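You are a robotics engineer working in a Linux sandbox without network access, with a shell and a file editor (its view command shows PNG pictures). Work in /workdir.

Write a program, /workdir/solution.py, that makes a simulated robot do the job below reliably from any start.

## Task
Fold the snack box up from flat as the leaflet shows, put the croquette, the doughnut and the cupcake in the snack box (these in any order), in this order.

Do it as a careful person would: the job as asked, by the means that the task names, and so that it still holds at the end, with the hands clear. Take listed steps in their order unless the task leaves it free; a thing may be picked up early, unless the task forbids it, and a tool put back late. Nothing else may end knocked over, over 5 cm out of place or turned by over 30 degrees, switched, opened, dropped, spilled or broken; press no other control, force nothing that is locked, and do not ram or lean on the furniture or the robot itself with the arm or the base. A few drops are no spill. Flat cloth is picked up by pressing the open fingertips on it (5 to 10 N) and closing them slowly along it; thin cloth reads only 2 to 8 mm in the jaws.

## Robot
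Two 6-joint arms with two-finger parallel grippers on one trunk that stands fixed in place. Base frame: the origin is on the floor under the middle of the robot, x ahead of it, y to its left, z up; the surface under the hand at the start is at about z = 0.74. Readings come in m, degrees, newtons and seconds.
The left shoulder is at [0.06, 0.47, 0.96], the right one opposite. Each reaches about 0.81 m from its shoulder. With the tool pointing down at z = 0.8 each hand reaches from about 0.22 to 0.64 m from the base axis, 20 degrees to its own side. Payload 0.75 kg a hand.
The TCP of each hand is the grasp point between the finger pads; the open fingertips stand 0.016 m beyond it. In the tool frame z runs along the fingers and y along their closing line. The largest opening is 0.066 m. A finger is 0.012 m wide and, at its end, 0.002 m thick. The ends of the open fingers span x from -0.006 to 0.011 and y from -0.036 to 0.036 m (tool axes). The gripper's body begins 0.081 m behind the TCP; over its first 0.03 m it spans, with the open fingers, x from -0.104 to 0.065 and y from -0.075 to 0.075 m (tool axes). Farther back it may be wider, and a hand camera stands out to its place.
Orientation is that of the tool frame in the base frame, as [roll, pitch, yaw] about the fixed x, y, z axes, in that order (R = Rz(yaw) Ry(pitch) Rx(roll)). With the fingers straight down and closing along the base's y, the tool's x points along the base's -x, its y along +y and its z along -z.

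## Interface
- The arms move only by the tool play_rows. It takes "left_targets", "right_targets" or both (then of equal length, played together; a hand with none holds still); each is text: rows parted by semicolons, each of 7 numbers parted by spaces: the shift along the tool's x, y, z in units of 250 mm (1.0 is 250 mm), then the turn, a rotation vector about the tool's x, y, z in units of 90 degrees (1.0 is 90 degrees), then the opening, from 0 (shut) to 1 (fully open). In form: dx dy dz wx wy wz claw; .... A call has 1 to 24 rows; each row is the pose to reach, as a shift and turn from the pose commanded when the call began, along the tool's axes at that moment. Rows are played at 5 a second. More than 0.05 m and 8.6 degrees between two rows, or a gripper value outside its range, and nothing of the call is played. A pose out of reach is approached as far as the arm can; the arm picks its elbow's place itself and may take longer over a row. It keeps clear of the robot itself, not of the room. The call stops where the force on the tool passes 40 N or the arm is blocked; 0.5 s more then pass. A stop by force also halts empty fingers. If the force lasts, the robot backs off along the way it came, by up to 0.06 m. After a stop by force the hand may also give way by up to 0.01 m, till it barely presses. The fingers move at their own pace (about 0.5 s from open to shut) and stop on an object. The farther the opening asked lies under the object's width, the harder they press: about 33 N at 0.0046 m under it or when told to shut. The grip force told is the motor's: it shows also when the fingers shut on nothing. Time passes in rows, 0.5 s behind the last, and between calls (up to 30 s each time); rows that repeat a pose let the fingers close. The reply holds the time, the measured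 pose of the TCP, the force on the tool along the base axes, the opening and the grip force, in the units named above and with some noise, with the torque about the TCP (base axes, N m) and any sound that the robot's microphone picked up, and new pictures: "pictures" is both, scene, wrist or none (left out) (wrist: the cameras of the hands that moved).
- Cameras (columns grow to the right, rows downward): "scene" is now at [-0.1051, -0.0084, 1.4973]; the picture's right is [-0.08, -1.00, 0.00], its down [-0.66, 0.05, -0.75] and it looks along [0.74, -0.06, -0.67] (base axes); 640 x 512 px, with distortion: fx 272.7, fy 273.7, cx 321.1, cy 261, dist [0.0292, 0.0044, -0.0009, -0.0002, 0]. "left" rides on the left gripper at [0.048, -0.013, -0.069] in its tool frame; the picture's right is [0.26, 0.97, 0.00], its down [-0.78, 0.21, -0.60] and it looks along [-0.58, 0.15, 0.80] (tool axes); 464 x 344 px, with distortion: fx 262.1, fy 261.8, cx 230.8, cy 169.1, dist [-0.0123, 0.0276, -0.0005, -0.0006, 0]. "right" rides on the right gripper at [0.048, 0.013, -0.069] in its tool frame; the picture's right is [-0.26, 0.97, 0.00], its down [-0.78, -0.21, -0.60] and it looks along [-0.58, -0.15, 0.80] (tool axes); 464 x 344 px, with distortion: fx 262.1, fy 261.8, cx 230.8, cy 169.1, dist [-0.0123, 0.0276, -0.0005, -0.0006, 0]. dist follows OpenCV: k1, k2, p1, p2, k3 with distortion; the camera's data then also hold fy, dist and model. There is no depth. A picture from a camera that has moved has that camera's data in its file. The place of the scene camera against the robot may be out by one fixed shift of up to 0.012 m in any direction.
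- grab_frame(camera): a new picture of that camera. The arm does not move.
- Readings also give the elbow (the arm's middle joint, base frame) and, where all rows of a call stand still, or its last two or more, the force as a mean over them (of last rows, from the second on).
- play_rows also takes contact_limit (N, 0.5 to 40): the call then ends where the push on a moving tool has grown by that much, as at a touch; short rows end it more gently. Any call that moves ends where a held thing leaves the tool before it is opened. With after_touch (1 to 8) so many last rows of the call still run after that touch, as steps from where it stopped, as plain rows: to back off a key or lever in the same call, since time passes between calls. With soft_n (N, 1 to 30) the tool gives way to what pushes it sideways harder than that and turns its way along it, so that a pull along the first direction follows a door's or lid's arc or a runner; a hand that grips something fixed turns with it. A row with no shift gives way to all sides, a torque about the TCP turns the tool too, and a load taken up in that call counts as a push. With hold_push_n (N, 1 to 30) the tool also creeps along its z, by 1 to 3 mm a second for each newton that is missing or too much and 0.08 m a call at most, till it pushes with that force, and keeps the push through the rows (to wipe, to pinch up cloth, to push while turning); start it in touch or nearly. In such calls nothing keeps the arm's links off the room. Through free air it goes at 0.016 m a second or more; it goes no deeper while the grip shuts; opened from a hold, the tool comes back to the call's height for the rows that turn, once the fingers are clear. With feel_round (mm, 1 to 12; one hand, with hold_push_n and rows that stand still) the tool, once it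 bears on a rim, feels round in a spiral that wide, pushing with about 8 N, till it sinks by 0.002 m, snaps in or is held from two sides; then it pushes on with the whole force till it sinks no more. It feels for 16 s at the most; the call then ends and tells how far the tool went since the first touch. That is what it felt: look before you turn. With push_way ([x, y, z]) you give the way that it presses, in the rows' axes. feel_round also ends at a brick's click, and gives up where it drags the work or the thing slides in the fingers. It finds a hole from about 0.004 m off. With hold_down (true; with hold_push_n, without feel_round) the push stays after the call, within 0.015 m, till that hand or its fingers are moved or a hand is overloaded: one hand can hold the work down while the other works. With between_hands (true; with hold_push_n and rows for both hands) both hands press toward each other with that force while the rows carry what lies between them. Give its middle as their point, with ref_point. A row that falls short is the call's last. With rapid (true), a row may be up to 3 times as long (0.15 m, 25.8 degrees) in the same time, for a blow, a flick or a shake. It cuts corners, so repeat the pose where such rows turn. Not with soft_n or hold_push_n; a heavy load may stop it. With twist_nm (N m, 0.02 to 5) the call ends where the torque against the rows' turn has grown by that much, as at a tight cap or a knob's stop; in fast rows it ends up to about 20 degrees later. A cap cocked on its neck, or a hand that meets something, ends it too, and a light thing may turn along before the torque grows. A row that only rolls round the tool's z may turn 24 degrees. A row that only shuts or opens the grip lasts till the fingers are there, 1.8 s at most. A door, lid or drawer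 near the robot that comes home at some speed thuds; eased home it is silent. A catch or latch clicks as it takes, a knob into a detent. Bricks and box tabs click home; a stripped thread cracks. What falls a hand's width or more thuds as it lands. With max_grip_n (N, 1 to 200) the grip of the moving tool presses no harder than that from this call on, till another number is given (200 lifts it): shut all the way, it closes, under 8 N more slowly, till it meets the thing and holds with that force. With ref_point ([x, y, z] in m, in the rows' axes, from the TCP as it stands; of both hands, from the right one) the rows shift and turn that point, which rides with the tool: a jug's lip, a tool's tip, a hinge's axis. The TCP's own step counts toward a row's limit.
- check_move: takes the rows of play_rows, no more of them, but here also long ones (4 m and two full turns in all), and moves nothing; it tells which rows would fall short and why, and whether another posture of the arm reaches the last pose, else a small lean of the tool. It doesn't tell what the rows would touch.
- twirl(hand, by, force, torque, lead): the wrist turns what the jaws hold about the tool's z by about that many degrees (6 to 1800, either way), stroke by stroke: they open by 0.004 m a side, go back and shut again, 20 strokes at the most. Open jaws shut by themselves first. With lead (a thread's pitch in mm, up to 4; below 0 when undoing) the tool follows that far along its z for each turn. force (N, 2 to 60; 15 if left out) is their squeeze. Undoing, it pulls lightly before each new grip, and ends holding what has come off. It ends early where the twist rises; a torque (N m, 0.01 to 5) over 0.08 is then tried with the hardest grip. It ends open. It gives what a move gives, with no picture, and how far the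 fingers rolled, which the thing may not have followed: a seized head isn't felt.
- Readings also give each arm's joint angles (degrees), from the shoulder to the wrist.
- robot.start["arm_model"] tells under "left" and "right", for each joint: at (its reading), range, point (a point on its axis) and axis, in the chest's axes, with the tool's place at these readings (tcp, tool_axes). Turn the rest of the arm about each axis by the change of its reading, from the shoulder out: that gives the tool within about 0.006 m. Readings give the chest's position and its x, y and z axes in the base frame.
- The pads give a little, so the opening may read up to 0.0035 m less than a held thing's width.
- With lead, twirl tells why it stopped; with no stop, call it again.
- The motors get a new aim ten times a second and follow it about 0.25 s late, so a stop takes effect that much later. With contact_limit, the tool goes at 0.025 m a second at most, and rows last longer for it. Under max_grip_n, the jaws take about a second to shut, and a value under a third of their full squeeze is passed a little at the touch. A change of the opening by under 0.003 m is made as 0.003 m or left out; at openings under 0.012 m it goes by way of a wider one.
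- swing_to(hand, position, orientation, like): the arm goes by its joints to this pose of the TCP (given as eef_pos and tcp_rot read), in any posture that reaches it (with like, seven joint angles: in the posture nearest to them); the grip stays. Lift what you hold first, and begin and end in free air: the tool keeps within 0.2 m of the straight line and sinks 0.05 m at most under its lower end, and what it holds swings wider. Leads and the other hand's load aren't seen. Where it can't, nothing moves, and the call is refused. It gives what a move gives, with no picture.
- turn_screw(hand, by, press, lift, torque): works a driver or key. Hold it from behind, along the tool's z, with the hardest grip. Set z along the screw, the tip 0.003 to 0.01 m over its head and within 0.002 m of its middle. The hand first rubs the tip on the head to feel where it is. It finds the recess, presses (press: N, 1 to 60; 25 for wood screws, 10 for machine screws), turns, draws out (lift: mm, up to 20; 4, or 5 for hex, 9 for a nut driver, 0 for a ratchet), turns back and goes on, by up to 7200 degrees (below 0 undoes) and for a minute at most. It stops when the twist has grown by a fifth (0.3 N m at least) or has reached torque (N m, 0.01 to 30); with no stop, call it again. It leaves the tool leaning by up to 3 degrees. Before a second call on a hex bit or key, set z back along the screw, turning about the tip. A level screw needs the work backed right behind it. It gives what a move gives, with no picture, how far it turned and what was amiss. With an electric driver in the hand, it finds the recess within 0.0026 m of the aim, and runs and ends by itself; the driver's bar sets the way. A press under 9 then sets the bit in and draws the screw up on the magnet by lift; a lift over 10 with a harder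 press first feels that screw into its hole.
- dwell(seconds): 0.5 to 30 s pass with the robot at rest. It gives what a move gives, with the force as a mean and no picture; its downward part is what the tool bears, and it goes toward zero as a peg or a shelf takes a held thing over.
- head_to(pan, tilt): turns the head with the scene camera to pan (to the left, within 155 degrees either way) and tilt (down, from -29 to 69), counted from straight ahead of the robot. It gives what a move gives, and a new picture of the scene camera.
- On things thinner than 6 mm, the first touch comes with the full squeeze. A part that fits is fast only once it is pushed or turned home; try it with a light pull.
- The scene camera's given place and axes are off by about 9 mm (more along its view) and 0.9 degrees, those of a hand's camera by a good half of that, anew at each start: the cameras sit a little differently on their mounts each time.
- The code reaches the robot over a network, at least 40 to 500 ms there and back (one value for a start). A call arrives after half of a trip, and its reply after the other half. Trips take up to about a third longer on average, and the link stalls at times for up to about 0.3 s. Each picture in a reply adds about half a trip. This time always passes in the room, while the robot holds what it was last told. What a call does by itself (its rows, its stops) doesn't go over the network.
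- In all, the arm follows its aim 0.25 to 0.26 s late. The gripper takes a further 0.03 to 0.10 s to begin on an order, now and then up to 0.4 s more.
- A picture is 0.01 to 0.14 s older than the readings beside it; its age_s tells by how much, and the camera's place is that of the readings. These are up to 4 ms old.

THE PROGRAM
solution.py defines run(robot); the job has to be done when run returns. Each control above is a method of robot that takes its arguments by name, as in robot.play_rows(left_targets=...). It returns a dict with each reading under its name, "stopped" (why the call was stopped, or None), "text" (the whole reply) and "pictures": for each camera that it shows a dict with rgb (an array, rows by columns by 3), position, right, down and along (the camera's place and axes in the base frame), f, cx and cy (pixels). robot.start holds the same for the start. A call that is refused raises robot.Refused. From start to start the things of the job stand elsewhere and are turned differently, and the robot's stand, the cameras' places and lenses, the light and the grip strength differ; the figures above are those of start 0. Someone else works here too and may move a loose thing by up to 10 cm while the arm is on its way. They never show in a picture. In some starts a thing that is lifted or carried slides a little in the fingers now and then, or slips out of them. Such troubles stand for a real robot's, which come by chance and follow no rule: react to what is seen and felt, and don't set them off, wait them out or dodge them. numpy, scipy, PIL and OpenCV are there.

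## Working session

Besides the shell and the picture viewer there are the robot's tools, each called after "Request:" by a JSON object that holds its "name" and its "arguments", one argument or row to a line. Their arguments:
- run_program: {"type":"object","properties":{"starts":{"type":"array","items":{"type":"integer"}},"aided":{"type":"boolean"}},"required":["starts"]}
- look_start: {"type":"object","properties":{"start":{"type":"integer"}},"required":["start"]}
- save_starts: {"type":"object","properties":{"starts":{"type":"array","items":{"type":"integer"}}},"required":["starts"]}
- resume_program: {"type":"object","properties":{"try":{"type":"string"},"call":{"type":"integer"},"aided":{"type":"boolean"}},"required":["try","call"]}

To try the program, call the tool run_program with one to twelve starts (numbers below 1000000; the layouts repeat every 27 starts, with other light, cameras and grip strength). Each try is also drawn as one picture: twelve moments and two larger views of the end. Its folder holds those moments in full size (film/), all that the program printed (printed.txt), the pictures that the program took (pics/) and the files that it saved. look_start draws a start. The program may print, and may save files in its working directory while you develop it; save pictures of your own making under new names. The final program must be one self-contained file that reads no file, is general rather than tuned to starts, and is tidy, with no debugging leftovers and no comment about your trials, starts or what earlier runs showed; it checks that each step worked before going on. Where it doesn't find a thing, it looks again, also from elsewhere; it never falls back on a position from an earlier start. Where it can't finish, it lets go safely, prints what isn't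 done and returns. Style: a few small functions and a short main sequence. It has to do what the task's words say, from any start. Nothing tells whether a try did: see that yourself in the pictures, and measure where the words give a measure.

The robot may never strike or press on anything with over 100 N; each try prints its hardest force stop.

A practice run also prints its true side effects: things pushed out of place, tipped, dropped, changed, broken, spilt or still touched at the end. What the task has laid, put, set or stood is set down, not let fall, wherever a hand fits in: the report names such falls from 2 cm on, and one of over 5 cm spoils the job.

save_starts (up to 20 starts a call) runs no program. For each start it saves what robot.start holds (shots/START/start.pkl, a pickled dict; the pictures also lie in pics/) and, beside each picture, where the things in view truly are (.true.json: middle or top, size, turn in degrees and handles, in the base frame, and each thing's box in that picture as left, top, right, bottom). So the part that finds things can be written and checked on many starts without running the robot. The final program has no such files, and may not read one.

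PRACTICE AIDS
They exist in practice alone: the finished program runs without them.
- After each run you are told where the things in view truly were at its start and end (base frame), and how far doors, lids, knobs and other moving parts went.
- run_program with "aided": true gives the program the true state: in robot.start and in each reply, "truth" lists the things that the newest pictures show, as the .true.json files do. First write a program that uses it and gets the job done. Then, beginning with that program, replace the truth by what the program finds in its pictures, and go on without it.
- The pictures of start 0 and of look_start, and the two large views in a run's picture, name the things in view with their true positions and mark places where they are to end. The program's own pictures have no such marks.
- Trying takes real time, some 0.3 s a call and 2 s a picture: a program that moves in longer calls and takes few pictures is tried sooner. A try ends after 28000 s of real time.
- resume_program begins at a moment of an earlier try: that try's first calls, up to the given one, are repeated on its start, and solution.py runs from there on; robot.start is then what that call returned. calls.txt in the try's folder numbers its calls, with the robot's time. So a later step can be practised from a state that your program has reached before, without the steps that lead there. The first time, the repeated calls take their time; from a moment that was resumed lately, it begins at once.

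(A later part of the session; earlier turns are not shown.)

```bash
cd /workdir && cat parts/c_look.py parts/d_fold.py
```

```text
def say(*words): print(*words)
def scene_view(pic,hands=()):
    eye,C=camera(pic); return View(pic,eye,np.eye(3),(np.zeros(3),C),None,[b for hand in hands for b in hand.blobs()])
def fit_box(view,box,free,shift=.03,yaw=8):
    x=view.coarse(np.r_[box.place,0,0,0,0],box.creases,shift,yaw); tilt=.4 if view.opening is None else 2.5
    sigma=np.array([.02,.02,10,.006,tilt,tilt,.01]+[15]*len(free))
    x,_,share=view.refine(np.r_[x,[box.creases[f] for f in free]],box.creases,free,sigma,(6,4,3,2) if view.opening is None else (16,10,6,4,3))
    return x,{**box.creases,**dict(zip(free,x[7:]))},share
def find_blank(robot):
    box=Box(.42,.1,0)
    for pan in (None,10,-10):
        reply=robot.grab_frame(camera='scene') if pan is None else robot.head_to(pan=pan,tilt=50)
        x,_,share=fit_box(scene_view(reply['pictures']['scene']),box,[],.3,90)
        if share>.5: return Box(*x[:3])
    raise Failed('the flat box is not to be seen')
def best_fit(view,box,free,unsure,shift,yaw):
    fits=[fit_box(view,box,free,shift,yaw)]
    for key,values in unsure.items():
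        for value in values if fits[0][2]<.85 else ():
            guess=Box(*box.place); guess.creases={**box.creases,key:value}; fits.append(fit_box(view,guess,free,shift,yaw))
    return max(fits,key=lambda fit: fit[2])
def look(hand,box,R,offset=0,free=(),holder=None,unsure={},claw=1,distance=.25):
    """measures the box from above, as this hand reads it"""
    for extra,shift,yaw in ((0,.04,10),(.05,.12,30)):
        view=hand.view(box.centre+offset,R,distance+extra,claw); view.blobs=holder.blobs() if holder else []
        x,creases,share=best_fit(view,box,free,unsure,shift,yaw)
        if share<.7: continue
        box.place,box.creases=x[:3].copy(),creases; spin=0
        seen,_,share=fit_box(scene_view(hand.reply['pictures']['scene'],[h for h in (hand,holder) if h]),box,[],.035,10)
        if share>.5: spin=seen[2]-x[2]
        box.place=np.r_[(view.p+turn(UP,spin)@(box.centre-view.p))[:2],x[2]+spin]; hand.spin+=spin
        hand.correct(x[3],turn(UP,spin)@Rot.from_rotvec(np.radians(x[4:7])).as_matrix()@view.R@hand.read_pose[1].T)
        return view
    raise Failed('the box is not to be seen')
WALL_HEIGHT=.0484
def arc(origin,first,second,deg,radius):
    c,s=cs(deg); return origin+(first*c+second*s)*radius
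def touch_down(hand,point,R,claw,toward=None):
    p=tip_at(point,R,claw,toward)[0]
    hand.move((p+UP*.07,R,claw)); hand.settle(p+UP*.014,R,claw)
    if not hand.shift(-UP*.04,contact_limit=5): raise Failed('the table is not where it should be')
def drag(hand,box,to):
    R=down(-box.left); spot=box.centre+box.left*.06
    touch_down(hand,spot,R,0); hand.move(*[STAY]*4,**hand.pressing(8))
    way=np.r_[to-box.place[:2],0]; hand.move((hand.aim[0]+way*Y,None,None),(hand.aim[0]+way,None,None),step=.015,**hand.pressing(8))
    hand.ease(); box.place[:2]+=(hand.pose[0]-spot)[:2]; hand.move((hand.pose[0]+UP*.08,None,None),step=.015); hand.sync()
def lever_wall(hand,box,side,margin):
    """one fingertip pins the floor, the other squeezes the wall's edge, and the hand tilts to lift it; returns the margin it found"""
    out=side*box.far; rest=box.creases['wall',side]; axes=lambda t: down(-box.left,(-out,t))
    grip,press,creep=(17,21,.0003) if rest<6 else (12,16,0); push=lambda: hand.pressing(press); tilt=-4
    touch_down(hand,box.centre+out*(W+WALL_HEIGHT*cs(rest)[0]+margin-JAWS),axes(tilt),1,-out)
    hand.move(*[STAY]*6,**push()); start=hand.pose[0]
    for pull in (3,5,7,9,11,13):
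        hand.move((hand.aim[0]+.8*hand.give(hand.read('force')*[1,1,0]-out*pull),None,None),STAY,STAY,step=.005,**push())
        if (start-hand.pose[0])@out>.003: break
    pivot=hand.aim[0]+tip(hand.aim[1],1,-out); torque=lambda: hand.read('wrist_torque')@np.cross(out,UP); level=torque()+.35
    while tilt<14 and torque()<level:
        tilt+=1; hand.move(tip_at(pivot,axes(tilt),1,-out),STAY,**push())
    pivot=pivot-out*.002
    hand.move((pivot-tip(axes(tilt),1-margin/JAWS,-out),None,.62),STAY,STAY,max_grip_n=grip,**push())
    found=JAWS-hand.gap if hand.gap>.045 else None
    for back in (9,18,27):
        if hand.gap<.045 or found is None or JAWS-hand.gap>found+.008: break
        R=axes(tilt-back)
        if hand.move((pivot-out*back*creep-tip(R,hand.gap/JAWS,-out),R,.62),STAY,swing=1.5,step=.008,max_grip_n=grip-(back-8)*.28,**push()): break
    hand.ease(); hand.wait(3); p,R=hand.pose; pivot=p+tip(R,hand.gap/JAWS,-out)
    hand.move((p,R,None),tip_at(pivot+UP*.004,R,1,-out),tip_at(pivot+UP*.07,axes(0),1,-out),step=.01); hand.sync()
    box.creases['wall',side]+=8
    return found
def pinch_wall(hand,box,side,margin,tilt=15):
    """the jaws close on a slightly raised wall while they rise with its edge"""
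    out=side*box.far; rest=box.creases['wall',side]; R=down(-box.left,(-out,tilt)); edge=lambda deg: arc(box.centre+out*W,out,UP,deg,WALL_HEIGHT)
    touch_down(hand,box.centre+out*(W+WALL_HEIGHT*cs(rest)[0]+margin),R,1,out); hand.move(*[STAY]*3,**hand.pressing(5))
    depth=WALL_HEIGHT*cs(rest)[1]; outer=hand.aim[0]+tip(R,1,out)-out*(margin+.004); path=[]
    for deg in np.linspace(rest,90-tilt,12):
        path+=[tip_at(outer+edge(deg)-edge(rest),R,depth/np.tan(np.radians(deg+tilt))/JAWS,out),STAY]
    for i in range(0,24,6): hand.move(*path[i:i+6],max_grip_n=200,step=.008,**hand.pressing(5))
    hand.move(*[(None,None,0)]*3,**hand.pressing(5)); hand.sync(); p=hand.pose[0]
    crease=p+R[:,2]*(p[2]-TABLE-HALF)/cs(tilt)[0]; box.place[:2]+=out[:2]*((crease-box.centre)@out-W)
    hand.move((crease+UP*np.linalg.norm(p-crease),down(-box.left),0),swing=5); box.creases['wall',side]=90; hand.take(box)
def carry(hand,box,to,yaw=0):
    """slides the box by its pinched wall"""
    p,R,place=hand.load; Q=turn(UP,yaw-place[2]); p=np.r_[to,TABLE]+Q@(p-[*place[:2],TABLE])
    hand.shift(UP*.012); hand.settle(p+UP*.008,Q@R,0,step=.02,swing=5,tolerance=.004); hand.move((p,Q@R,0)); box.place=np.r_[to,yaw]; hand.take(box)
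def overfold(hand,box,side,most):
    """card springs back, so the pinched wall is bent well past upright"""
    out=side*box.far; p=hand.pose[0]; radius=p[2]-TABLE-HALF; crease=p-UP*radius+hand.give(-6*UP)
    path=[(arc(crease,out,UP,deg,radius),down(-box.left,(-out,90-deg)),0) for deg in np.linspace(90,most,10)]
    hand.move(*path[1:],step=.01,swing=7); hand.wait(6); hand.move(*path[-2::-1],step=.01,swing=7)
    let_go(hand); box.creases['wall',side]=.675*(most-18)
def let_go(hand,claw=.4):
    p,R=hand.pose; hand.move((p,None,claw),STAY,(p-R[:,2]*.04+UP*.04,None,claw),step=.015); hand.sync()
def raise_wall(hand,box,side):
    """leaves the wall upright between the jaws"""
    margin=.009
    for _ in range(8):
        look(hand,box,down(-box.left),side*box.far*.065,[('wall',s) for s in SIDES],unsure={('wall',side):(10,35,60,85)})
        if box.creases['wall',side]<16:
            found=lever_wall(hand,box,side,margin); margin=np.clip(margin+(.004 if found is None else .009-found),.002,.02)
            continue
        pinch_wall(hand,box,side,margin+.001)
        if .001<hand.gap<.005: return
        let_go(hand,1)
    raise Failed('a long wall does not come up')
def hold(hand,box,lean=35):
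    k=hand.side; look(hand,box,down(-k*box.left),box.far*.03,[('wall',s) for s in SIDES]); deg=box.creases['wall',1]
    R=down(-k*box.left,(-k*box.left,lean),(-box.far,90-deg)); p=arc(box.centre+k*box.left*.02+box.far*W+UP*HALF,box.far,UP,deg,.033)
    hand.move((p-R[:,2]*.06+UP*.04,R,.55)); hand.settle(p-R[:,2]*.06,R,.55); hand.settle(p,R,.55,step=.015)
    hand.move(*[(None,None,0)]*4,max_grip_n=200)
    if hand.gap<.001: raise Failed('the wall is not in the jaws')
    hand.take(box)
def steady(hand,box,upright=91):
    """sets the held wall upright and presses the box on the table"""
    Q=turn(np.cross(box.far,UP),upright-box.creases['wall',1]); hand.sync(); p,R,_=hand.aim; crease=p*[1,1,0]+UP*TABLE
    hand.move((crease+Q@(p-crease),Q@R,0),swing=4); hand.load=(*hand.aim[:2],hand.load[2]); box.creases['wall',1]=upright
    hand.move(*[STAY]*8,hold_down=True,**hand.pressing(10))
def look_at_end(hand,box,holder,free):
    k=hand.side; return look(hand,box,down(box.far,(-k*box.left,33)),k*box.left*.09,[('wall',s) for s in SIDES]+free,holder)
def fold_ear(hand,box,side):
    k=hand.side; out,end=side*box.far,k*box.left; R=down(box.far,(-end,33)); crease=arc(box.centre+end*.095+out*W,out,UP,box.creases['wall',side],.012)
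    at=lambda deg: tip_at(arc(crease,end,-out,deg,.047),R); p=at(-48)[0]
    hand.move((p+UP*.07,R,0)); hand.settle(p+UP*.05,R,0); hand.settle(p,R,0,step=.015)
    hand.move(*map(at,np.linspace(-48,138,16)[1:]),step=.008); hand.wait(5)
    hand.move(*map(at,np.linspace(138,60,7)),(at(60)[0]+UP*.06+end*.03,R,0),step=.012); box.creases['ear',side,k]=80
def raise_end(hand,box,holder):
    """the holder tips the box up, a finger goes under the end flap and lifts it"""
    end=hand.side*box.left; crease=box.centre+end*L; at=lambda out,up,lean=48: tip_at(crease+end*out+UP*up,down(box.far,(-end,lean)),1,end)
    holder.sync(); p,R,_=holder.aim; pivot=box.centre-end*(.2 if box.creases['inner',-hand.side]<45 else L); Q=turn(np.cross(end,UP),np.degrees(.068/((crease-pivot)@end+.102)))
    hand.move(at(.135,.1)); holder.settle(pivot+Q@(p-pivot),Q@R,0,swing=4)
    hand.settle(*at(.125,.06),step=.015); hand.settle(*at(.076,.025),step=.01)
    holder.move((p,R,0),step=.005,swing=2); holder.move(*[STAY]*8,hold_down=True,**holder.pressing(10))
    hand.follow([at(r*cs(deg)[0],r*cs(deg)[1],48-(deg-35)*.2) for r,deg in ((.074,32),(.068,45),(.062,60),(.06,75),(.06,88),(.06,98))])
    hand.wait(2); hand.move(at(.016,.058,37),at(.042,.042,37),at(.125,.09,37),step=.012); hand.sync(); box.creases['outer',hand.side]=49
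ROLL=[(45,52,35,50),(22,60,35,50),(4,63,35,50),(-8,62,33,50),(-17,56,28,50),(-22,46,20,48),(-24,34,10,44),(-24,20,0,40)]
def roll_end(hand,box):
    end=hand.side*box.left; crease=box.centre+end*L
    at=lambda out,up,lean,gap: tip_at(crease+(end*out+UP*up)/1e3,down(box.far,(-end,lean)),gap/66,-end)
    hand.move(at(95,60,35,50)); hand.settle(*at(72,48,35,50))
    hand.follow([at(*point) for point in ROLL])
    for claw in (.45,.3,.15,0,0):
        hand.move((hand.aim[0]+.5*hand.give(hand.read('force')),None,claw),STAY,STAY)
    for grip in (10,10,20,200): hand.move(*[STAY]*5,max_grip_n=grip,**hand.pressing(15))
    hand.sync(); let_go(hand)
```

```bash
cd /workdir && cat runs/061_start4/log.txt | grep -v lever_wall | cut -c1-220 | sed -n 14,110p
```

```text
#13 24s drag:272 l[390 316 93] F[ 0 0 -2] o0 g21 [439 254 y40] 
>> == init #13 24s [439 254 y40] 
#14 25s view:222<look l[336 264 156] F[ 2 -1 0] o66 g0 [439 254 y40] 
#15 26s view:222<look l[336 265 156] F[ 2 -2 0] o66 g0 [439 254 y40] 
>>  look#15 d[-3.2 2.3] y0.2 dz-2.9 w[ 0.6 -0.2 -0. ] q0.89 F-1/0 N-1/0
#17 29s settle:208<touch_down l[382 193 47] F[1 1 2] o66 g0 [439 254 y40] 
#18 30s settle:211<touch_down l[372 196 35] F[1 0 1] o66 g0 [439 254 y40] 
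#19 31s settle:211<touch_down l[368 196 33] F[ 1 -1 1] o66 g0 [439 254 y40] 
#20 32s settle:211<touch_down l[366 197 32] F[-2 1 1] o66 g0 [439 254 y40] 
#41 66s view:222<look l[321 260 155] F[ 2 -3 -1] o66 g0 [452 272 y39] N9 
#42 66s view:222<look l[320 261 155] F[ 2 -2 0] o66 g0 [452 272 y39] N9 
>>  look#42 d[-3.9 2.6] y-0.0 dz-3.8 w[ 0.5 -0.4 -0. ] q0.91 F-1/0 N9/9
#44 69s settle:208<touch_down l[388 217 47] F[ 1 -1 1] o66 g0 [452 272 y39] N9 
#45 70s settle:211<touch_down l[386 220 34] F[0 0 1] o66 g0 [452 272 y39] N9 
#46 71s settle:211<touch_down l[386 221 34] F[-1 0 2] o66 g0 [452 272 y39] N9 
#47 72s settle:211<touch_down l[386 221 34] F[0 0 1] o66 g0 [452 272 y39] N9 
#68 105s view:222<look l[333 279 156] F[ 2 -1 0] o66 g0 [463 284 y37] N19 
#69 106s view:222<look l[332 280 156] F[ 3 -2 0] o66 g0 [463 284 y37] N19 
>>  look#69 d[-3. 2.6] y0.3 dz-3.5 w[ 0.6 -0.3 -0. ] q0.90 F-1/0 N19/19
#70 108s touch_down:266<pinch_wall l[392 233 102] F[-2 3 2] o66 g0 [463 284 y37] N19 
#71 109s settle:208<touch_down l[396 230 51] F[0 0 1] o66 g0 [463 284 y37] N19 
#72 110s settle:211<touch_down l[393 231 41] F[0 0 1] o66 g0 [463 284 y37] N19 
#73 112s touch_down:267<pinch_wall l[392 230 25] F[-1 1 4] o66 g0 [463 284 y37] N19 touch 
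#74 113s pinch_wall:299<raise_wall l[392 230 25] F[-2 1 6] o66 g0 [463 284 y37] N19 
#75 115s pinch_wall:303<raise_wall l[388 223 22] F[2 0 6] o22 g14 [468 289 y39] N17 
#76 117s pinch_wall:303<raise_wall l[386 223 29] F[-2 -1 7] o14 g28 [467 289 y39] N27 
#77 119s pinch_wall:303<raise_wall l[387 224 31] F[-3 -2 5] o14 g26 [468 289 y39] N29 
#78 121s pinch_wall:303<raise_wall l[393 228 34] F[-4 -1 6] o12 g20 [474 291 y38] N34 
#79 122s pinch_wall:304<raise_wall l[394 229 34] F[-4 0 5] o12 g20 [475 292 y38] N34 
#80 124s pinch_wall:306<raise_wall l[403 234 41] F[-6 2 14] o12 g21 [476 292 y38] N48 
#81 126s let_go:318<raise_wall l[403 242 109] F[-1 0 -2] o66 g0 [478 295 y38] N21 
#82 127s view:222<look l[342 286 159] F[ 2 -1 -1] o66 g0 [478 295 y38] N21 
#83 128s view:222<look l[341 287 160] F[ 2 -2 -1] o66 g0 [478 295 y38] N21 
>>  look#83 d[-29.9 -34.1] y-0.1 dz2.3 w[-0.1 -0.6 0. ] q0.48 F9/0 N91/21
>>  look#83 d[-2.5 2.6] y-0.4 dz-3.4 w[ 0.5 -0.4 -0. ] q0.90 F-1/0 N21/21
>>  look#83 d[-3.1 1.7] y-0.4 dz-3.7 w[ 0.2 -0.3 -0. ] q0.90 F-2/0 N22/21
>>  look#83 d[-3.8 0.8] y-0.3 dz-3.8 w[-0.1 -0.2 -0. ] q0.91 F-3/0 N24/21
>>  look#83 d[-29.9 -35.5] y-0.0 dz0.7 w[-0.6 -0.6 0. ] q0.47 F10/0 N91/21
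#84 131s touch_down:266<pinch_wall l[410 242 106] F[-2 2 1] o66 g0 [478 295 y38] N21 
#85 132s settle:208<touch_down l[418 236 54] F[ 2 -1 1] o66 g0 [478 295 y38] N21 
#86 133s settle:211<touch_down l[409 242 41] F[0 0 1] o66 g0 [478 295 y38] N21 
#87 134s settle:211<touch_down l[408 243 41] F[0 1 0] o66 g0 [478 295 y38] N21 
#88 134s settle:211<touch_down l[406 242 40] F[-1 2 1] o66 g0 [478 295 y38] N21 
#89 136s touch_down:267<pinch_wall l[406 241 25] F[-1 2 4] o66 g0 [478 295 y38] N21 touch 
#90 137s pinch_wall:299<raise_wall l[406 241 25] F[-5 4 12] o66 g0 [478 295 y38] N21 
#91 140s pinch_wall:303<raise_wall l[402 232 22] F[3 0 5] o23 g15 [482 295 y38] N18 
#92 141s pinch_wall:303<raise_wall l[401 232 29] F[-2 -1 7] o15 g27 [481 295 y38] N28 
#93 143s pinch_wall:303<raise_wall l[402 232 31] F[-3 0 6] o13 g21 [481 295 y38] N32 
#94 145s pinch_wall:303<raise_wall l[408 238 33] F[-4 0 5] o12 g18 [487 301 y38] N35 
#95 146s pinch_wall:304<raise_wall l[408 238 33] F[-4 0 6] o12 g18 [487 301 y38] N35 
#96 148s pinch_wall:306<raise_wall l[417 243 40] F[-8 3 16] o12 g18 [488 301 y38] N49 
#97 150s let_go:318<raise_wall l[414 251 106] F[ 0 0 -3] o66 g0 [491 304 y38] N22 
#98 151s view:222<look l[354 294 161] F[ 2 -2 0] o66 g0 [491 304 y38] N22 
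#99 152s view:222<look l[354 295 161] F[ 3 -1 -1] o66 g0 [491 304 y38] N22 
>>  look#99 d[-29.4 -33.4] y0.5 dz1.7 w[-0.3 -0.6 0. ] q0.48 F7/0 N90/22
>>  look#99 d[-2.6 3.6] y0.2 dz-3.6 w[ 0.5 -0.4 -0. ] q0.90 F-1/0 N21/22
>>  look#99 d[-3.2 2.9] y0.2 dz-3.7 w[ 0.3 -0.3 -0. ] q0.90 F-2/0 N22/22
>>  look#99 d[-4.1 1.5] y0.3 dz-4.2 w[-0.2 -0.1 -0. ] q0.95 F-3/0 N24/22
>>  look#99 d[-29.7 -32.7] y0.5 dz2.7 w[-0.1 -0.5 0. ] q0.48 F10/0 N90/22
#100 155s touch_down:266<pinch_wall l[423 252 110] F[-2 3 0] o66 g0 [491 304 y38] N22 
#101 156s settle:208<touch_down l[431 246 58] F[ 1 -1 2] o66 g0 [491 304 y38] N22 
#102 157s settle:211<touch_down l[424 250 42] F[ 0 -1 2] o66 g0 [491 304 y38] N22 
#103 158s settle:211<touch_down l[421 250 41] F[1 0 2] o66 g0 [491 304 y38] N22 
#104 160s touch_down:267<pinch_wall l[420 248 25] F[2 0 2] o65 g0 [491 304 y38] N22 touch 
#105 161s pinch_wall:299<raise_wall l[420 248 25] F[-6 3 13] o65 g0 [491 304 y38] N22 
#106 163s pinch_wall:303<raise_wall l[418 242 25] F[ 4 -1 6] o20 g14 [495 306 y39] N27 
#107 165s pinch_wall:303<raise_wall l[419 243 32] F[ 2 -1 5] o13 g18 [494 306 y39] N38 
#108 167s pinch_wall:303<raise_wall l[421 245 37] F[-1 0 7] o9 g27 [494 306 y39] N46 
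#109 169s pinch_wall:303<raise_wall l[422 246 38] F[-4 0 8] o8 g24 [494 306 y38] N49 
#110 170s pinch_wall:304<raise_wall l[422 246 39] F[-3 -1 7] o8 g24 [494 306 y38] N50 
#111 171s pinch_wall:306<raise_wall l[434 255 46] F[-3 1 9] o6 g18 [494 306 y38] N70 
#112 174s let_go:318<raise_wall l[432 262 113] F[ 0 0 -2] o66 g0 [503 314 y38] N32 
#113 175s view:222<look l[369 305 161] F[ 2 -2 -1] o66 g0 [503 314 y38] N32 
#114 176s view:222<look l[368 305 161] F[ 3 -1 -1] o66 g0 [503 314 y38] N32 
>>  look#114 d[-27.8 -28.3] y0.3 dz0.6 w[ 0.1 -0.8 -0. ] q0.49 F-0/0 N88/32
>>  look#114 d[-2.5 2.9] y0.1 dz-3.6 w[ 0.5 -0.5 -0. ] q0.90 F-1/0 N31/32
>>  look#114 d[-3.1 2.2] y0.2 dz-3.6 w[ 0.3 -0.4 -0. ] q0.90 F-1/0 N32/32
>>  look#114 d[-2.5 1.9] y0.5 dz-5.6 w[ 0.2 -0.8 -0. ] q0.49 F-1/0 N87/32
>>  look#114 d[-3. 1.2] y0.5 dz-6.0 w[ 0.1 -0.8 -0. ] q0.52 F-2/0 N90/32
#115 178s touch_down:266<pinch_wall l[440 265 108] F[-3 1 2] o66 g0 [503 314 y38] N32 
#116 179s settle:208<touch_down l[447 260 57] F[0 0 1] o66 g0 [503 314 y38] N32 
#117 180s settle:211<touch_down l[439 262 42] F[0 0 2] o66 g0 [502 316 y37 t8] N25 
#118 181s settle:211<touch_down l[438 262 41] F[ 1 -1 1] o66 g0 [502 316 y37 t9] N25 
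#119 183s touch_down:267<pinch_wall l[437 261 27] F[0 1 4] o66 g0 [497 313 y37 t26] N25 touch 
#120 184s pinch_wall:299<raise_wall l[437 261 27] F[-2 1 5] o66 g0 [497 313 y37 t26] N25 
#121 186s pinch_wall:303<raise_wall l[431 252 22] F[-1 0 8] o17 g0 [501 322 y42 t24] N24 
#122 189s pinch_wall:303<raise_wall l[430 252 21] F[-3 1 6] o12 g1 [503 324 y42 t24] N24 
#123 191s pinch_wall:303<raise_wall l[432 256 20] F[-6 2 10] o7 g0 [507 327 y41 t24] N24 
#124 192s pinch_wall:303<raise_wall l[438 260 19] F[-5 1 10] o0 g23 [516 330 y39 t24] N23 
#125 194s pinch_wall:304<raise_wall l[438 260 19] F[-4 1 8] o0 g22 [516 330 y39 t24] N23 
#126 195s pinch_wall:306<raise_wall l[441 264 19] F[-3 1 3] o0 g23 [516 332 y39 t24] N23 
#127 197s let_go:318<raise_wall l[437 269 87] F[-1 0 -2] o66 g0 [539 355 y39] N24 
#128 199s view:222<look l[380 313 161] F[ 3 -1 -1] o66 g0 [539 355 y39] N24 
#129 200s view:222<look l[380 314 161] F[ 3 -2 -1] o66 g0 [539 355 y39] N24 
>>  look#129 d[-19.8 -35.6] y-0.2 dz0.5 w[-0.2 -1.5 0. ] q0.49 F-1/0 N99/24
>>  look#129 d[-2.6 2.4] y-0.5 dz-4.1 w[ 0.5 -0.4 -0. ] q0.93 F-0/0 N23/24
>>  look#129 d[-3. 1.8] y-0.4 dz-4.1 w[ 0.3 -0.4 -0. ] q0.93 F-1/0 N24/24
```

View /workdir/start0/pics/000_scene.png

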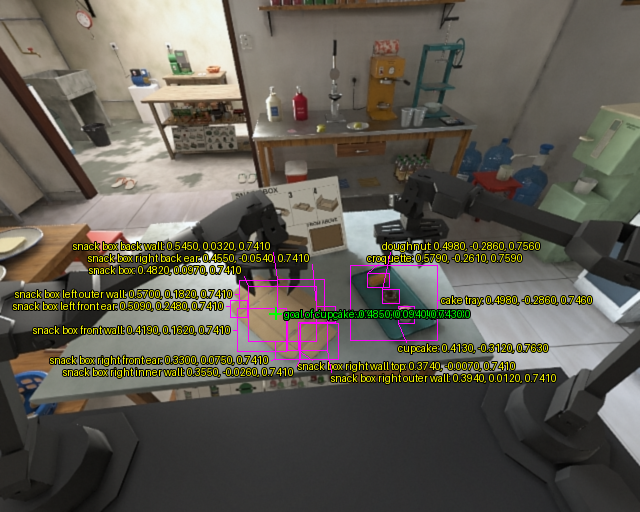

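```bash
cd /workdir && for s in 16 15; do echo S$s; awk '/== raise1/{f=1} f' runs/061_start$s/log.txt | grep -v '^>>  look' | cut -c1-230; done; sed -n '/lever_wall/p' runs/061_start4/log.txt | cut -c1-130 | head -48
```

```text
S16
>> == raise1 #232 368s [399 156 y1] F90 N79 or49 eFr95 eNr78
#233 368s carry:310 l[468 180 36] F[ 3 -2 1] o2 g33 [398 155 y1] F90 N79 or49 eFr95 eNr78 
#234 370s settle:208<carry l[465 120 37] F[-3 1 1] o2 g33 [396 96 y1] F91 N79 or49 eFr95 eNr78 
#235 371s settle:211<carry l[462 120 36] F[1 0 0] o2 g33 [392 94 y2] F90 N79 or49 eFr95 eNr78 
#236 372s settle:211<carry l[458 117 39] F[ 2 -1 -1] o2 g33 [388 94 y1 t1] F88 N79 or49 eFr95 eNr78 
#237 372s settle:211<carry l[459 116 46] F[ 4 -2 -2] o2 g32 [390 93 y0 t4] F86 N79 or49 eFr95 eNr77 
#238 373s carry:310 l[461 115 46] F[-2 0 1] o2 g33 [391 91 y0 t4] F86 N79 or48 eFr95 eNr77 
#239 374s steady:341 l[461 115 46] F[0 0 1] o2 g33 [391 91 y0 t4] F86 N79 or48 eFr95 eNr77 
#240 376s steady:342 l[464 111 36] F[-4 4 11] o2 g33 [394 88 y0] F91 N79 or48 eFr95 eNr77 
#241 377s view:222<look r[326 -54 135] F[ 2 2 -1] o66 g0 [394 88 y0] F91 N79 or48 eFr95 eNr77 
#242 378s view:222<look r[326 -55 135] F[ 3 3 -1] o66 g0 [395 88 y0] F91 N79 or48 eFr95 eNr77 
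>> == slide #242 378s [395 88 y0] F91 N79 or48 eFr95 eNr77
#243 380s roll_end:364 r[ 392 -131 67] F[0 0 1] o50 g0 [395 88 y0] F91 N79 or48 eFr95 eNr77 
#244 381s settle:208<roll_end r[ 391 -113 52] F[-4 -2 1] o50 g0 [395 87 y0] F91 N79 or48 eFr95 eNr77 
#245 382s settle:211<roll_end r[ 391 -110 42] F[-3 -1 1] o50 g0 [395 87 y0] F91 N79 or48 eFr95 eNr77 
#246 384s follow:216<roll_end r[393 -83 47] F[-4 -4 2] o50 g0 [395 87 y0] F91 N78 or58 eFr95 eNr80 
#247 386s follow:216<roll_end r[392 -61 54] F[-2 -3 1] o50 g0 [395 87 y0] F91 N78 or70 sr2 ir2 eFr95 eNr84 
#248 387s follow:216<roll_end r[392 -43 57] F[-2 -4 1] o50 g0 [395 87 y0] F91 N78 or84 sr2 ir2 eFr95 eNr88 
#249 389s follow:216<roll_end r[394 -34 58] F[-3 -7 3] o50 g0 [395 87 y0] F91 N78 or91 sr9 ir5 eFr96 eNr92 
#250 390s follow:216<roll_end r[397 -24 55] F[-5 -9 5] o49 g0 [395 87 y0] F91 N78 or91 sr41 ir9 eFr111 eNr95 
#251 392s follow:216<roll_end r[396 -11 54] F[ 1 -3 4] o47 g0 [395 87 y0] F91 N82 or91 sr76 ir9 eFr106 eNr99 
#252 393s follow:216<roll_end r[390 -4 44] F[-1 -3 4] o44 g0 [395 87 y0] F91 N86 or88 sr97 ir23 eFr96 eNl-5 eNr89 
#253 395s follow:216<roll_end r[384 1 31] F[-3 -4 3] o41 g0 [395 87 y0] F91 N86 or88 sr98 ir46 eFr91 eNl-5 eNr89 
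#254 396s roll_end:367 r[383 2 30] F[4 4 2] o29 g1 [396 86 y0] F91 N86 or89 sr98 ir53 eFr90 eNl-5 eNr89 
#255 397s roll_end:367 r[383 0 29] F[-1 -3 1] o23 g13 [396 87 y0] F91 N86 or89 sr97 ir62 eFr90 eNl-5 eNr89 
#256 399s roll_end:367 r[383 -2 29] F[-1 -2 5] o18 g26 [396 87 y0] F91 N86 or89 sr83 ir82 eFr90 eNl-5 eNr90 
#257 400s roll_end:367 r[383 -2 29] F[3 4 4] o17 g23 [396 87 y0] F91 N86 or89 sr80 ir86 eFr90 eNl-5 eNr90 
#258 402s roll_end:367 r[384 -6 30] F[-3 -5 2] o9 g14 [397 88 y0] F91 N86 or90 sr69 ir111 eFr90 eNl-5 eNr90 
#259 404s roll_end:368 r[385 -4 29] F[-11 -16 16] o9 g16 [398 89 y-1] F92 N86 or90 sr79 ir102 eFr90 eNl-5 eNr90 
#260 405s roll_end:368 r[385 -4 29] F[-10 -15 15] o9 g15 [398 89 y-1] F92 N86 or90 sr79 ir101 eFr90 eNl-5 eNr90 
#261 407s roll_end:368 r[385 -4 29] F[ -6 -10 15] o9 g19 [398 89 y-1] F92 N87 or90 sr79 ir101 eFr90 eNl-5 eNr90 heard: click, click
#262 408s roll_end:368 r[385 -4 29] F[ -6 -10 16] o9 g33 [399 89 y-1] F92 N87 or90 sr80 ir101 eFr90 eNl-5 eNr90 
#263 411s let_go:318<roll_end r[382 -8 81] F[ 0 0 -2] o26 g0 [399 89 y-1] F92 N88 or90 sr79 ir100 eFr90 eNl-5 eNr90 
#264 412s view:222<look r[319 -58 140] F[ 2 4 -1] o66 g0 [399 89 y-1] F92 N88 or90 sr79 ir100 eFr90 eNl-5 eNr90 
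#265 413s view:222<look r[318 -58 140] F[ 2 5 -2] o66 g0 [399 89 y-1] F92 N88 or90 sr79 ir100 eFr90 eNl-5 eNr90 
>> == roll1 #265 413s [399 89 y-1] F92 N88 or90 sr79 ir100 eFr90 eNl-5 eNr90
S15
>> == raise1 #278 469s [397 173 y-1] F89 N76 or49 eFr91 eNr80
#279 470s carry:310 l[469 185 38] F[ 1 -2 2] o2 g33 [395 172 y0] F89 N76 or49 eFr91 eNr80 
#280 471s settle:208<carry l[467 122 40] F[-4 3 4] o2 g33 [392 111 y0] F88 N76 or49 eFr91 eNr80 
#281 472s settle:211<carry l[463 118 41] F[-2 3 2] o2 g33 [388 108 y0 t1] F87 N76 or49 eFr91 eNr80 
#282 473s settle:211<carry l[460 116 42] F[0 0 1] o2 g33 [386 107 y-1 t1] F87 N76 or49 eFr91 eNr80 
#283 474s settle:211<carry l[460 115 42] F[ 4 -2 -2] o2 g33 [385 106 y-1 t1] F86 N76 or49 eFr91 eNr80 
#284 475s carry:310 l[462 114 44] F[0 0 0] o2 g33 [387 105 y-1 t2] F86 N76 or49 eFr91 eNr80 
#285 476s steady:341 l[462 114 43] F[-2 0 1] o2 g33 [387 105 y-1 t2] F86 N76 or49 eFr91 eNr80 
#286 478s steady:342 l[464 112 39] F[-6 4 12] o2 g33 [388 102 y-1] F88 N76 or49 eFr91 eNr80 
#287 479s view:222<look r[313 -56 149] F[ 3 2 -1] o66 g0 [388 102 y-1] F88 N76 or49 eFr91 eNr80 
#288 480s view:222<look r[312 -56 149] F[ 3 2 -2] o66 g0 [388 102 y-1] F88 N76 or49 eFr91 eNr80 
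>>       scene y-1.3 q0.52
>> == slide #288 480s [388 102 y-1] F88 N76 or49 eFr91 eNr80
#289 482s roll_end:364 r[ 388 -124 71] F[-2 0 2] o50 g0 [389 102 y-1] F88 N76 or49 eFr91 eNr80 
#290 483s settle:208<roll_end r[ 390 -102 58] F[-3 -2 1] o50 g0 [389 102 y-1] F88 N76 or49 eFr91 eNr80 
#291 484s settle:211<roll_end r[ 393 -100 48] F[-2 -2 1] o50 g0 [389 102 y-1] F88 N76 or49 eFr91 eNr80 
#292 485s settle:211<roll_end r[393 -99 47] F[-2 -1 1] o50 g0 [389 102 y-1] F88 N76 or49 eFr91 eNr80 
#293 486s settle:211<roll_end r[392 -97 47] F[0 0 1] o50 g0 [389 102 y-1] F88 N76 or49 eFr91 eNr80 
#294 488s follow:216<roll_end r[392 -73 49] F[-3 -3 0] o50 g0 [389 102 y-1] F88 N76 or58 eFr91 eNr80 
#295 490s follow:216<roll_end r[394 -50 57] F[-3 -4 1] o50 g0 [389 101 y-1] F88 N76 or72 sr2 ir2 eFr91 eNr84 
#296 492s follow:216<roll_end r[394 -32 61] F[-3 -4 2] o50 g0 [389 101 y-1] F88 N76 or86 sr2 ir2 eFr91 eNr88 
#297 493s follow:216<roll_end r[397 -24 61] F[-5 -8 3] o49 g0 [389 102 y-1] F88 N76 or91 sr10 ir4 eFr107 eNr94 
#298 495s follow:216<roll_end r[399 -14 62] F[ -5 -11 7] o49 g0 [392 105 y-1] F87 N76 or92 sr37 ir7 eFr117 eNr96 
#299 496s follow:216<roll_end r[401 -5 62] F[ -8 -15 14] o49 g0 [395 108 y-2] F87 N78 or92 sr60 ir8 eFr134 eNr101 
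#300 498s follow:216<roll_end r[403 4 66] F[-10 -20 24] o44 g0 [398 111 y-2] F88 N79 or92 sr65 ir12 eFr150 eNr102 
#301 499s follow:216<roll_end r[404 9 69] F[0 1 6] o40 g0 [399 113 y-2] F88 N80 or92 sr70 ir8 eFr124 eNr100 stopped in row 4 (right hand): the force on the tool passed its limit 
#302 501s roll_end:367 r[404 10 72] F[-2 -4 4] o29 g0 [399 113 y-2] F88 N80 or89 sr55 ir4 eFr91 eNr92 
#303 502s roll_end:367 r[404 10 72] F[3 4 3] o20 g0 [399 113 y-2] F88 N80 or87 sr52 ir3 eFr91 eNr89 
#304 503s roll_end:367 r[405 9 76] F[-3 -6 1] o10 g0 [399 112 y-1] F88 N80 or83 sr39 ir2 eFr91 eNr88 
#305 505s roll_end:367 r[405 6 71] F[3 6 2] o0 g26 [399 112 y-1] F88 N80 or76 sr39 ir2 eFr91 eNr86 
#306 506s roll_end:367 r[406 7 75] F[-4 -5 0] o0 g26 [400 112 y-1] F88 N80 or76 sr38 ir2 eFr91 eNr86 
#307 508s roll_end:368 r[408 16 71] F[-1 -2 12] o0 g26 [400 112 y-1] F88 N80 or88 sr49 eFr91 eNr89 
#308 510s roll_end:368 r[408 19 70] F[-4 -3 15] o0 g26 [400 112 y-1] F88 N80 or89 sr56 eFr91 eNr92 
#309 511s roll_end:368 r[408 20 70] F[-2 -3 14] o0 g26 [400 112 y-1] F88 N81 or90 sr56 eFr91 eNr94 
#310 513s roll_end:368 r[408 20 70] F[-2 -1 16] o0 g26 [400 112 y-1] F88 N81 or91 sr61 eFr91 eNr95 
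#311 515s let_go:318<roll_end r[412 15 71] F[-2 -7 2] o25 g0 [403 116 y-1] F88 N82 or91 sr58 ir4 eFr103 eNr94 right hand out of reach, approached as far as the arm can: row 1 (row 1: the arm can't take that pose from thi
#312 517s view:222<look r[299 -52 108] F[ 2 2 -2] o66 g0 [398 110 y-1] F88 N82 or52 sr35 eFr91 eNr81 
#313 518s view:222<look r[298 -53 108] F[ 3 3 -1] o66 g0 [398 110 y-1] F88 N82 or52 sr35 eFr91 eNr81 
>>       scene y-1.1 q0.60
>> == roll1 #313 518s [398 110 y-1] F88 N82 or52 sr35 eFr91 eNr81
#16 28s touch_down:266<lever_wall l[374 199 99] F[-3 2 0] o66 g0 [439 254 y40] 
#21 33s touch_down:267<lever_wall l[366 198 22] F[0 0 3] o66 g0 [439 254 y40] touch 
#22 35s lever_wall:278<raise_wall l[368 196 21] F[-7 6 23] o65 g0 [441 252 y40] 
#23 37s lever_wall:280<raise_wall l[368 196 21] F[-3 1 21] o65 g0 [441 252 y40] 
#24 38s lever_wall:280<raise_wall l[368 197 22] F[-6 -1 22] o64 g0 [441 252 y40] 
#25 40s lever_wall:280<raise_wall l[368 198 22] F[-6 -4 20] o64 g0 [441 252 y40] 
#26 41s lever_wall:280<raise_wall l[371 200 22] F[-6 -6 21] o64 g0 [444 253 y40] 
#27 42s lever_wall:284<raise_wall l[372 200 21] F[-6 -6 22] o64 g0 [445 254 y40] 
#28 43s lever_wall:284<raise_wall l[375 203 21] F[-5 -4 18] o64 g0 [449 257 y40] 
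#29 44s lever_wall:284<raise_wall l[376 204 20] F[-6 -4 24] o64 g0 [449 258 y40] 
#30 45s lever_wall:284<raise_wall l[376 204 20] F[-5 -5 20] o64 g0 [450 258 y40] 
#31 46s lever_wall:284<raise_wall l[376 203 19] F[-6 -3 22] o64 g0 [450 258 y40] 
#32 47s lever_wall:284<raise_wall l[376 203 19] F[-6 -5 21] o64 g0 [450 258 y40] 
#33 48s lever_wall:284<raise_wall l[376 203 18] F[-6 -4 20] o64 g0 [450 258 y40] 
#34 49s lever_wall:284<raise_wall l[376 204 18] F[-5 -3 24] o66 g1 [451 259 y40] 
#35 50s lever_wall:286<raise_wall l[374 203 18] F[-5 -6 18] o46 g6 [450 258 y40] 
#36 53s lever_wall:291<raise_wall l[384 211 21] F[-9 -4 24] o45 g11 [457 263 y39] N8 
#37 55s lever_wall:291<raise_wall l[387 213 25] F[-6 -4 24] o45 g10 [457 263 y39] N17 
#38 57s lever_wall:291<raise_wall l[391 216 27] F[-8 -4 24] o45 g10 [458 263 y39] N27 
#39 61s lever_wall:292<raise_wall l[391 216 27] F[-8 -4 24] o45 g10 r[ 330 -301 262] F[1 0 1] o66 g0 [458 264 y39] N27 
#40 64s lever_wall:293<raise_wall l[363 208 89] F[ 3 -3 -1] o66 g0 [452 272 y39] N9 
#43 68s touch_down:266<lever_wall l[382 220 97] F[-4 2 1] o66 g0 [452 272 y39] N9 
#48 74s touch_down:267<lever_wall l[387 220 22] F[ 1 -1 2] o66 g0 [452 272 y39] N9 touch 
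#49 75s lever_wall:278<raise_wall l[388 219 22] F[-4 3 17] o65 g0 [452 272 y39] N9 
#50 77s lever_wall:280<raise_wall l[388 220 22] F[-3 -1 15] o65 g0 [453 272 y39] N9 
#51 78s lever_wall:280<raise_wall l[388 220 22] F[-7 -3 17] o64 g0 [453 272 y39] N9 
#52 79s lever_wall:280<raise_wall l[388 220 22] F[-5 -4 17] o64 g0 [453 272 y39] N9 
#53 81s lever_wall:280<raise_wall l[390 223 22] F[-5 -4 15] o64 g0 [455 274 y39] N9 
#54 82s lever_wall:284<raise_wall l[392 224 21] F[-4 -4 17] o64 g0 [457 275 y39] N9 
#55 83s lever_wall:284<raise_wall l[395 226 21] F[-4 -6 15] o64 g0 [460 277 y39] N9 
#56 84s lever_wall:284<raise_wall l[395 226 20] F[-4 -5 17] o64 g0 [460 277 y39] N9 
#57 85s lever_wall:284<raise_wall l[395 226 20] F[-4 -4 15] o64 g0 [461 278 y39] N9 
#58 86s lever_wall:284<raise_wall l[395 226 19] F[-3 -4 18] o64 g0 [461 278 y39] N9 
#59 87s lever_wall:284<raise_wall l[395 226 18] F[-3 -4 14] o65 g0 [461 278 y39] N9 
#60 88s lever_wall:284<raise_wall l[395 227 18] F[-4 -4 18] o64 g0 [462 278 y39] N9 
#61 89s lever_wall:284<raise_wall l[396 227 18] F[-2 -4 16] o66 g1 [462 279 y39] N9 
#62 90s lever_wall:286<raise_wall l[392 224 18] F[-6 -5 16] o54 g7 [461 278 y39] N9 
#63 93s lever_wall:291<raise_wall l[395 227 21] F[-6 -4 16] o52 g10 [463 279 y38] N19 
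#64 95s lever_wall:291<raise_wall l[398 230 25] F[-6 -3 18] o51 g8 [463 279 y38] N30 
#65 97s lever_wall:291<raise_wall l[402 232 28] F[-6 -4 18] o50 g6 [463 279 y38] N40 
#66 101s lever_wall:292<raise_wall l[402 232 28] F[-6 -4 18] o50 g5 r[ 330 -301 262] F[ 0 -1 0] o66 g0 [464 279 y38] N40 
#67 104s lever_wall:293<raise_wall l[382 225 89] F[ 4 -2 -2] o66 g0 [463 284 y37] N19 
```

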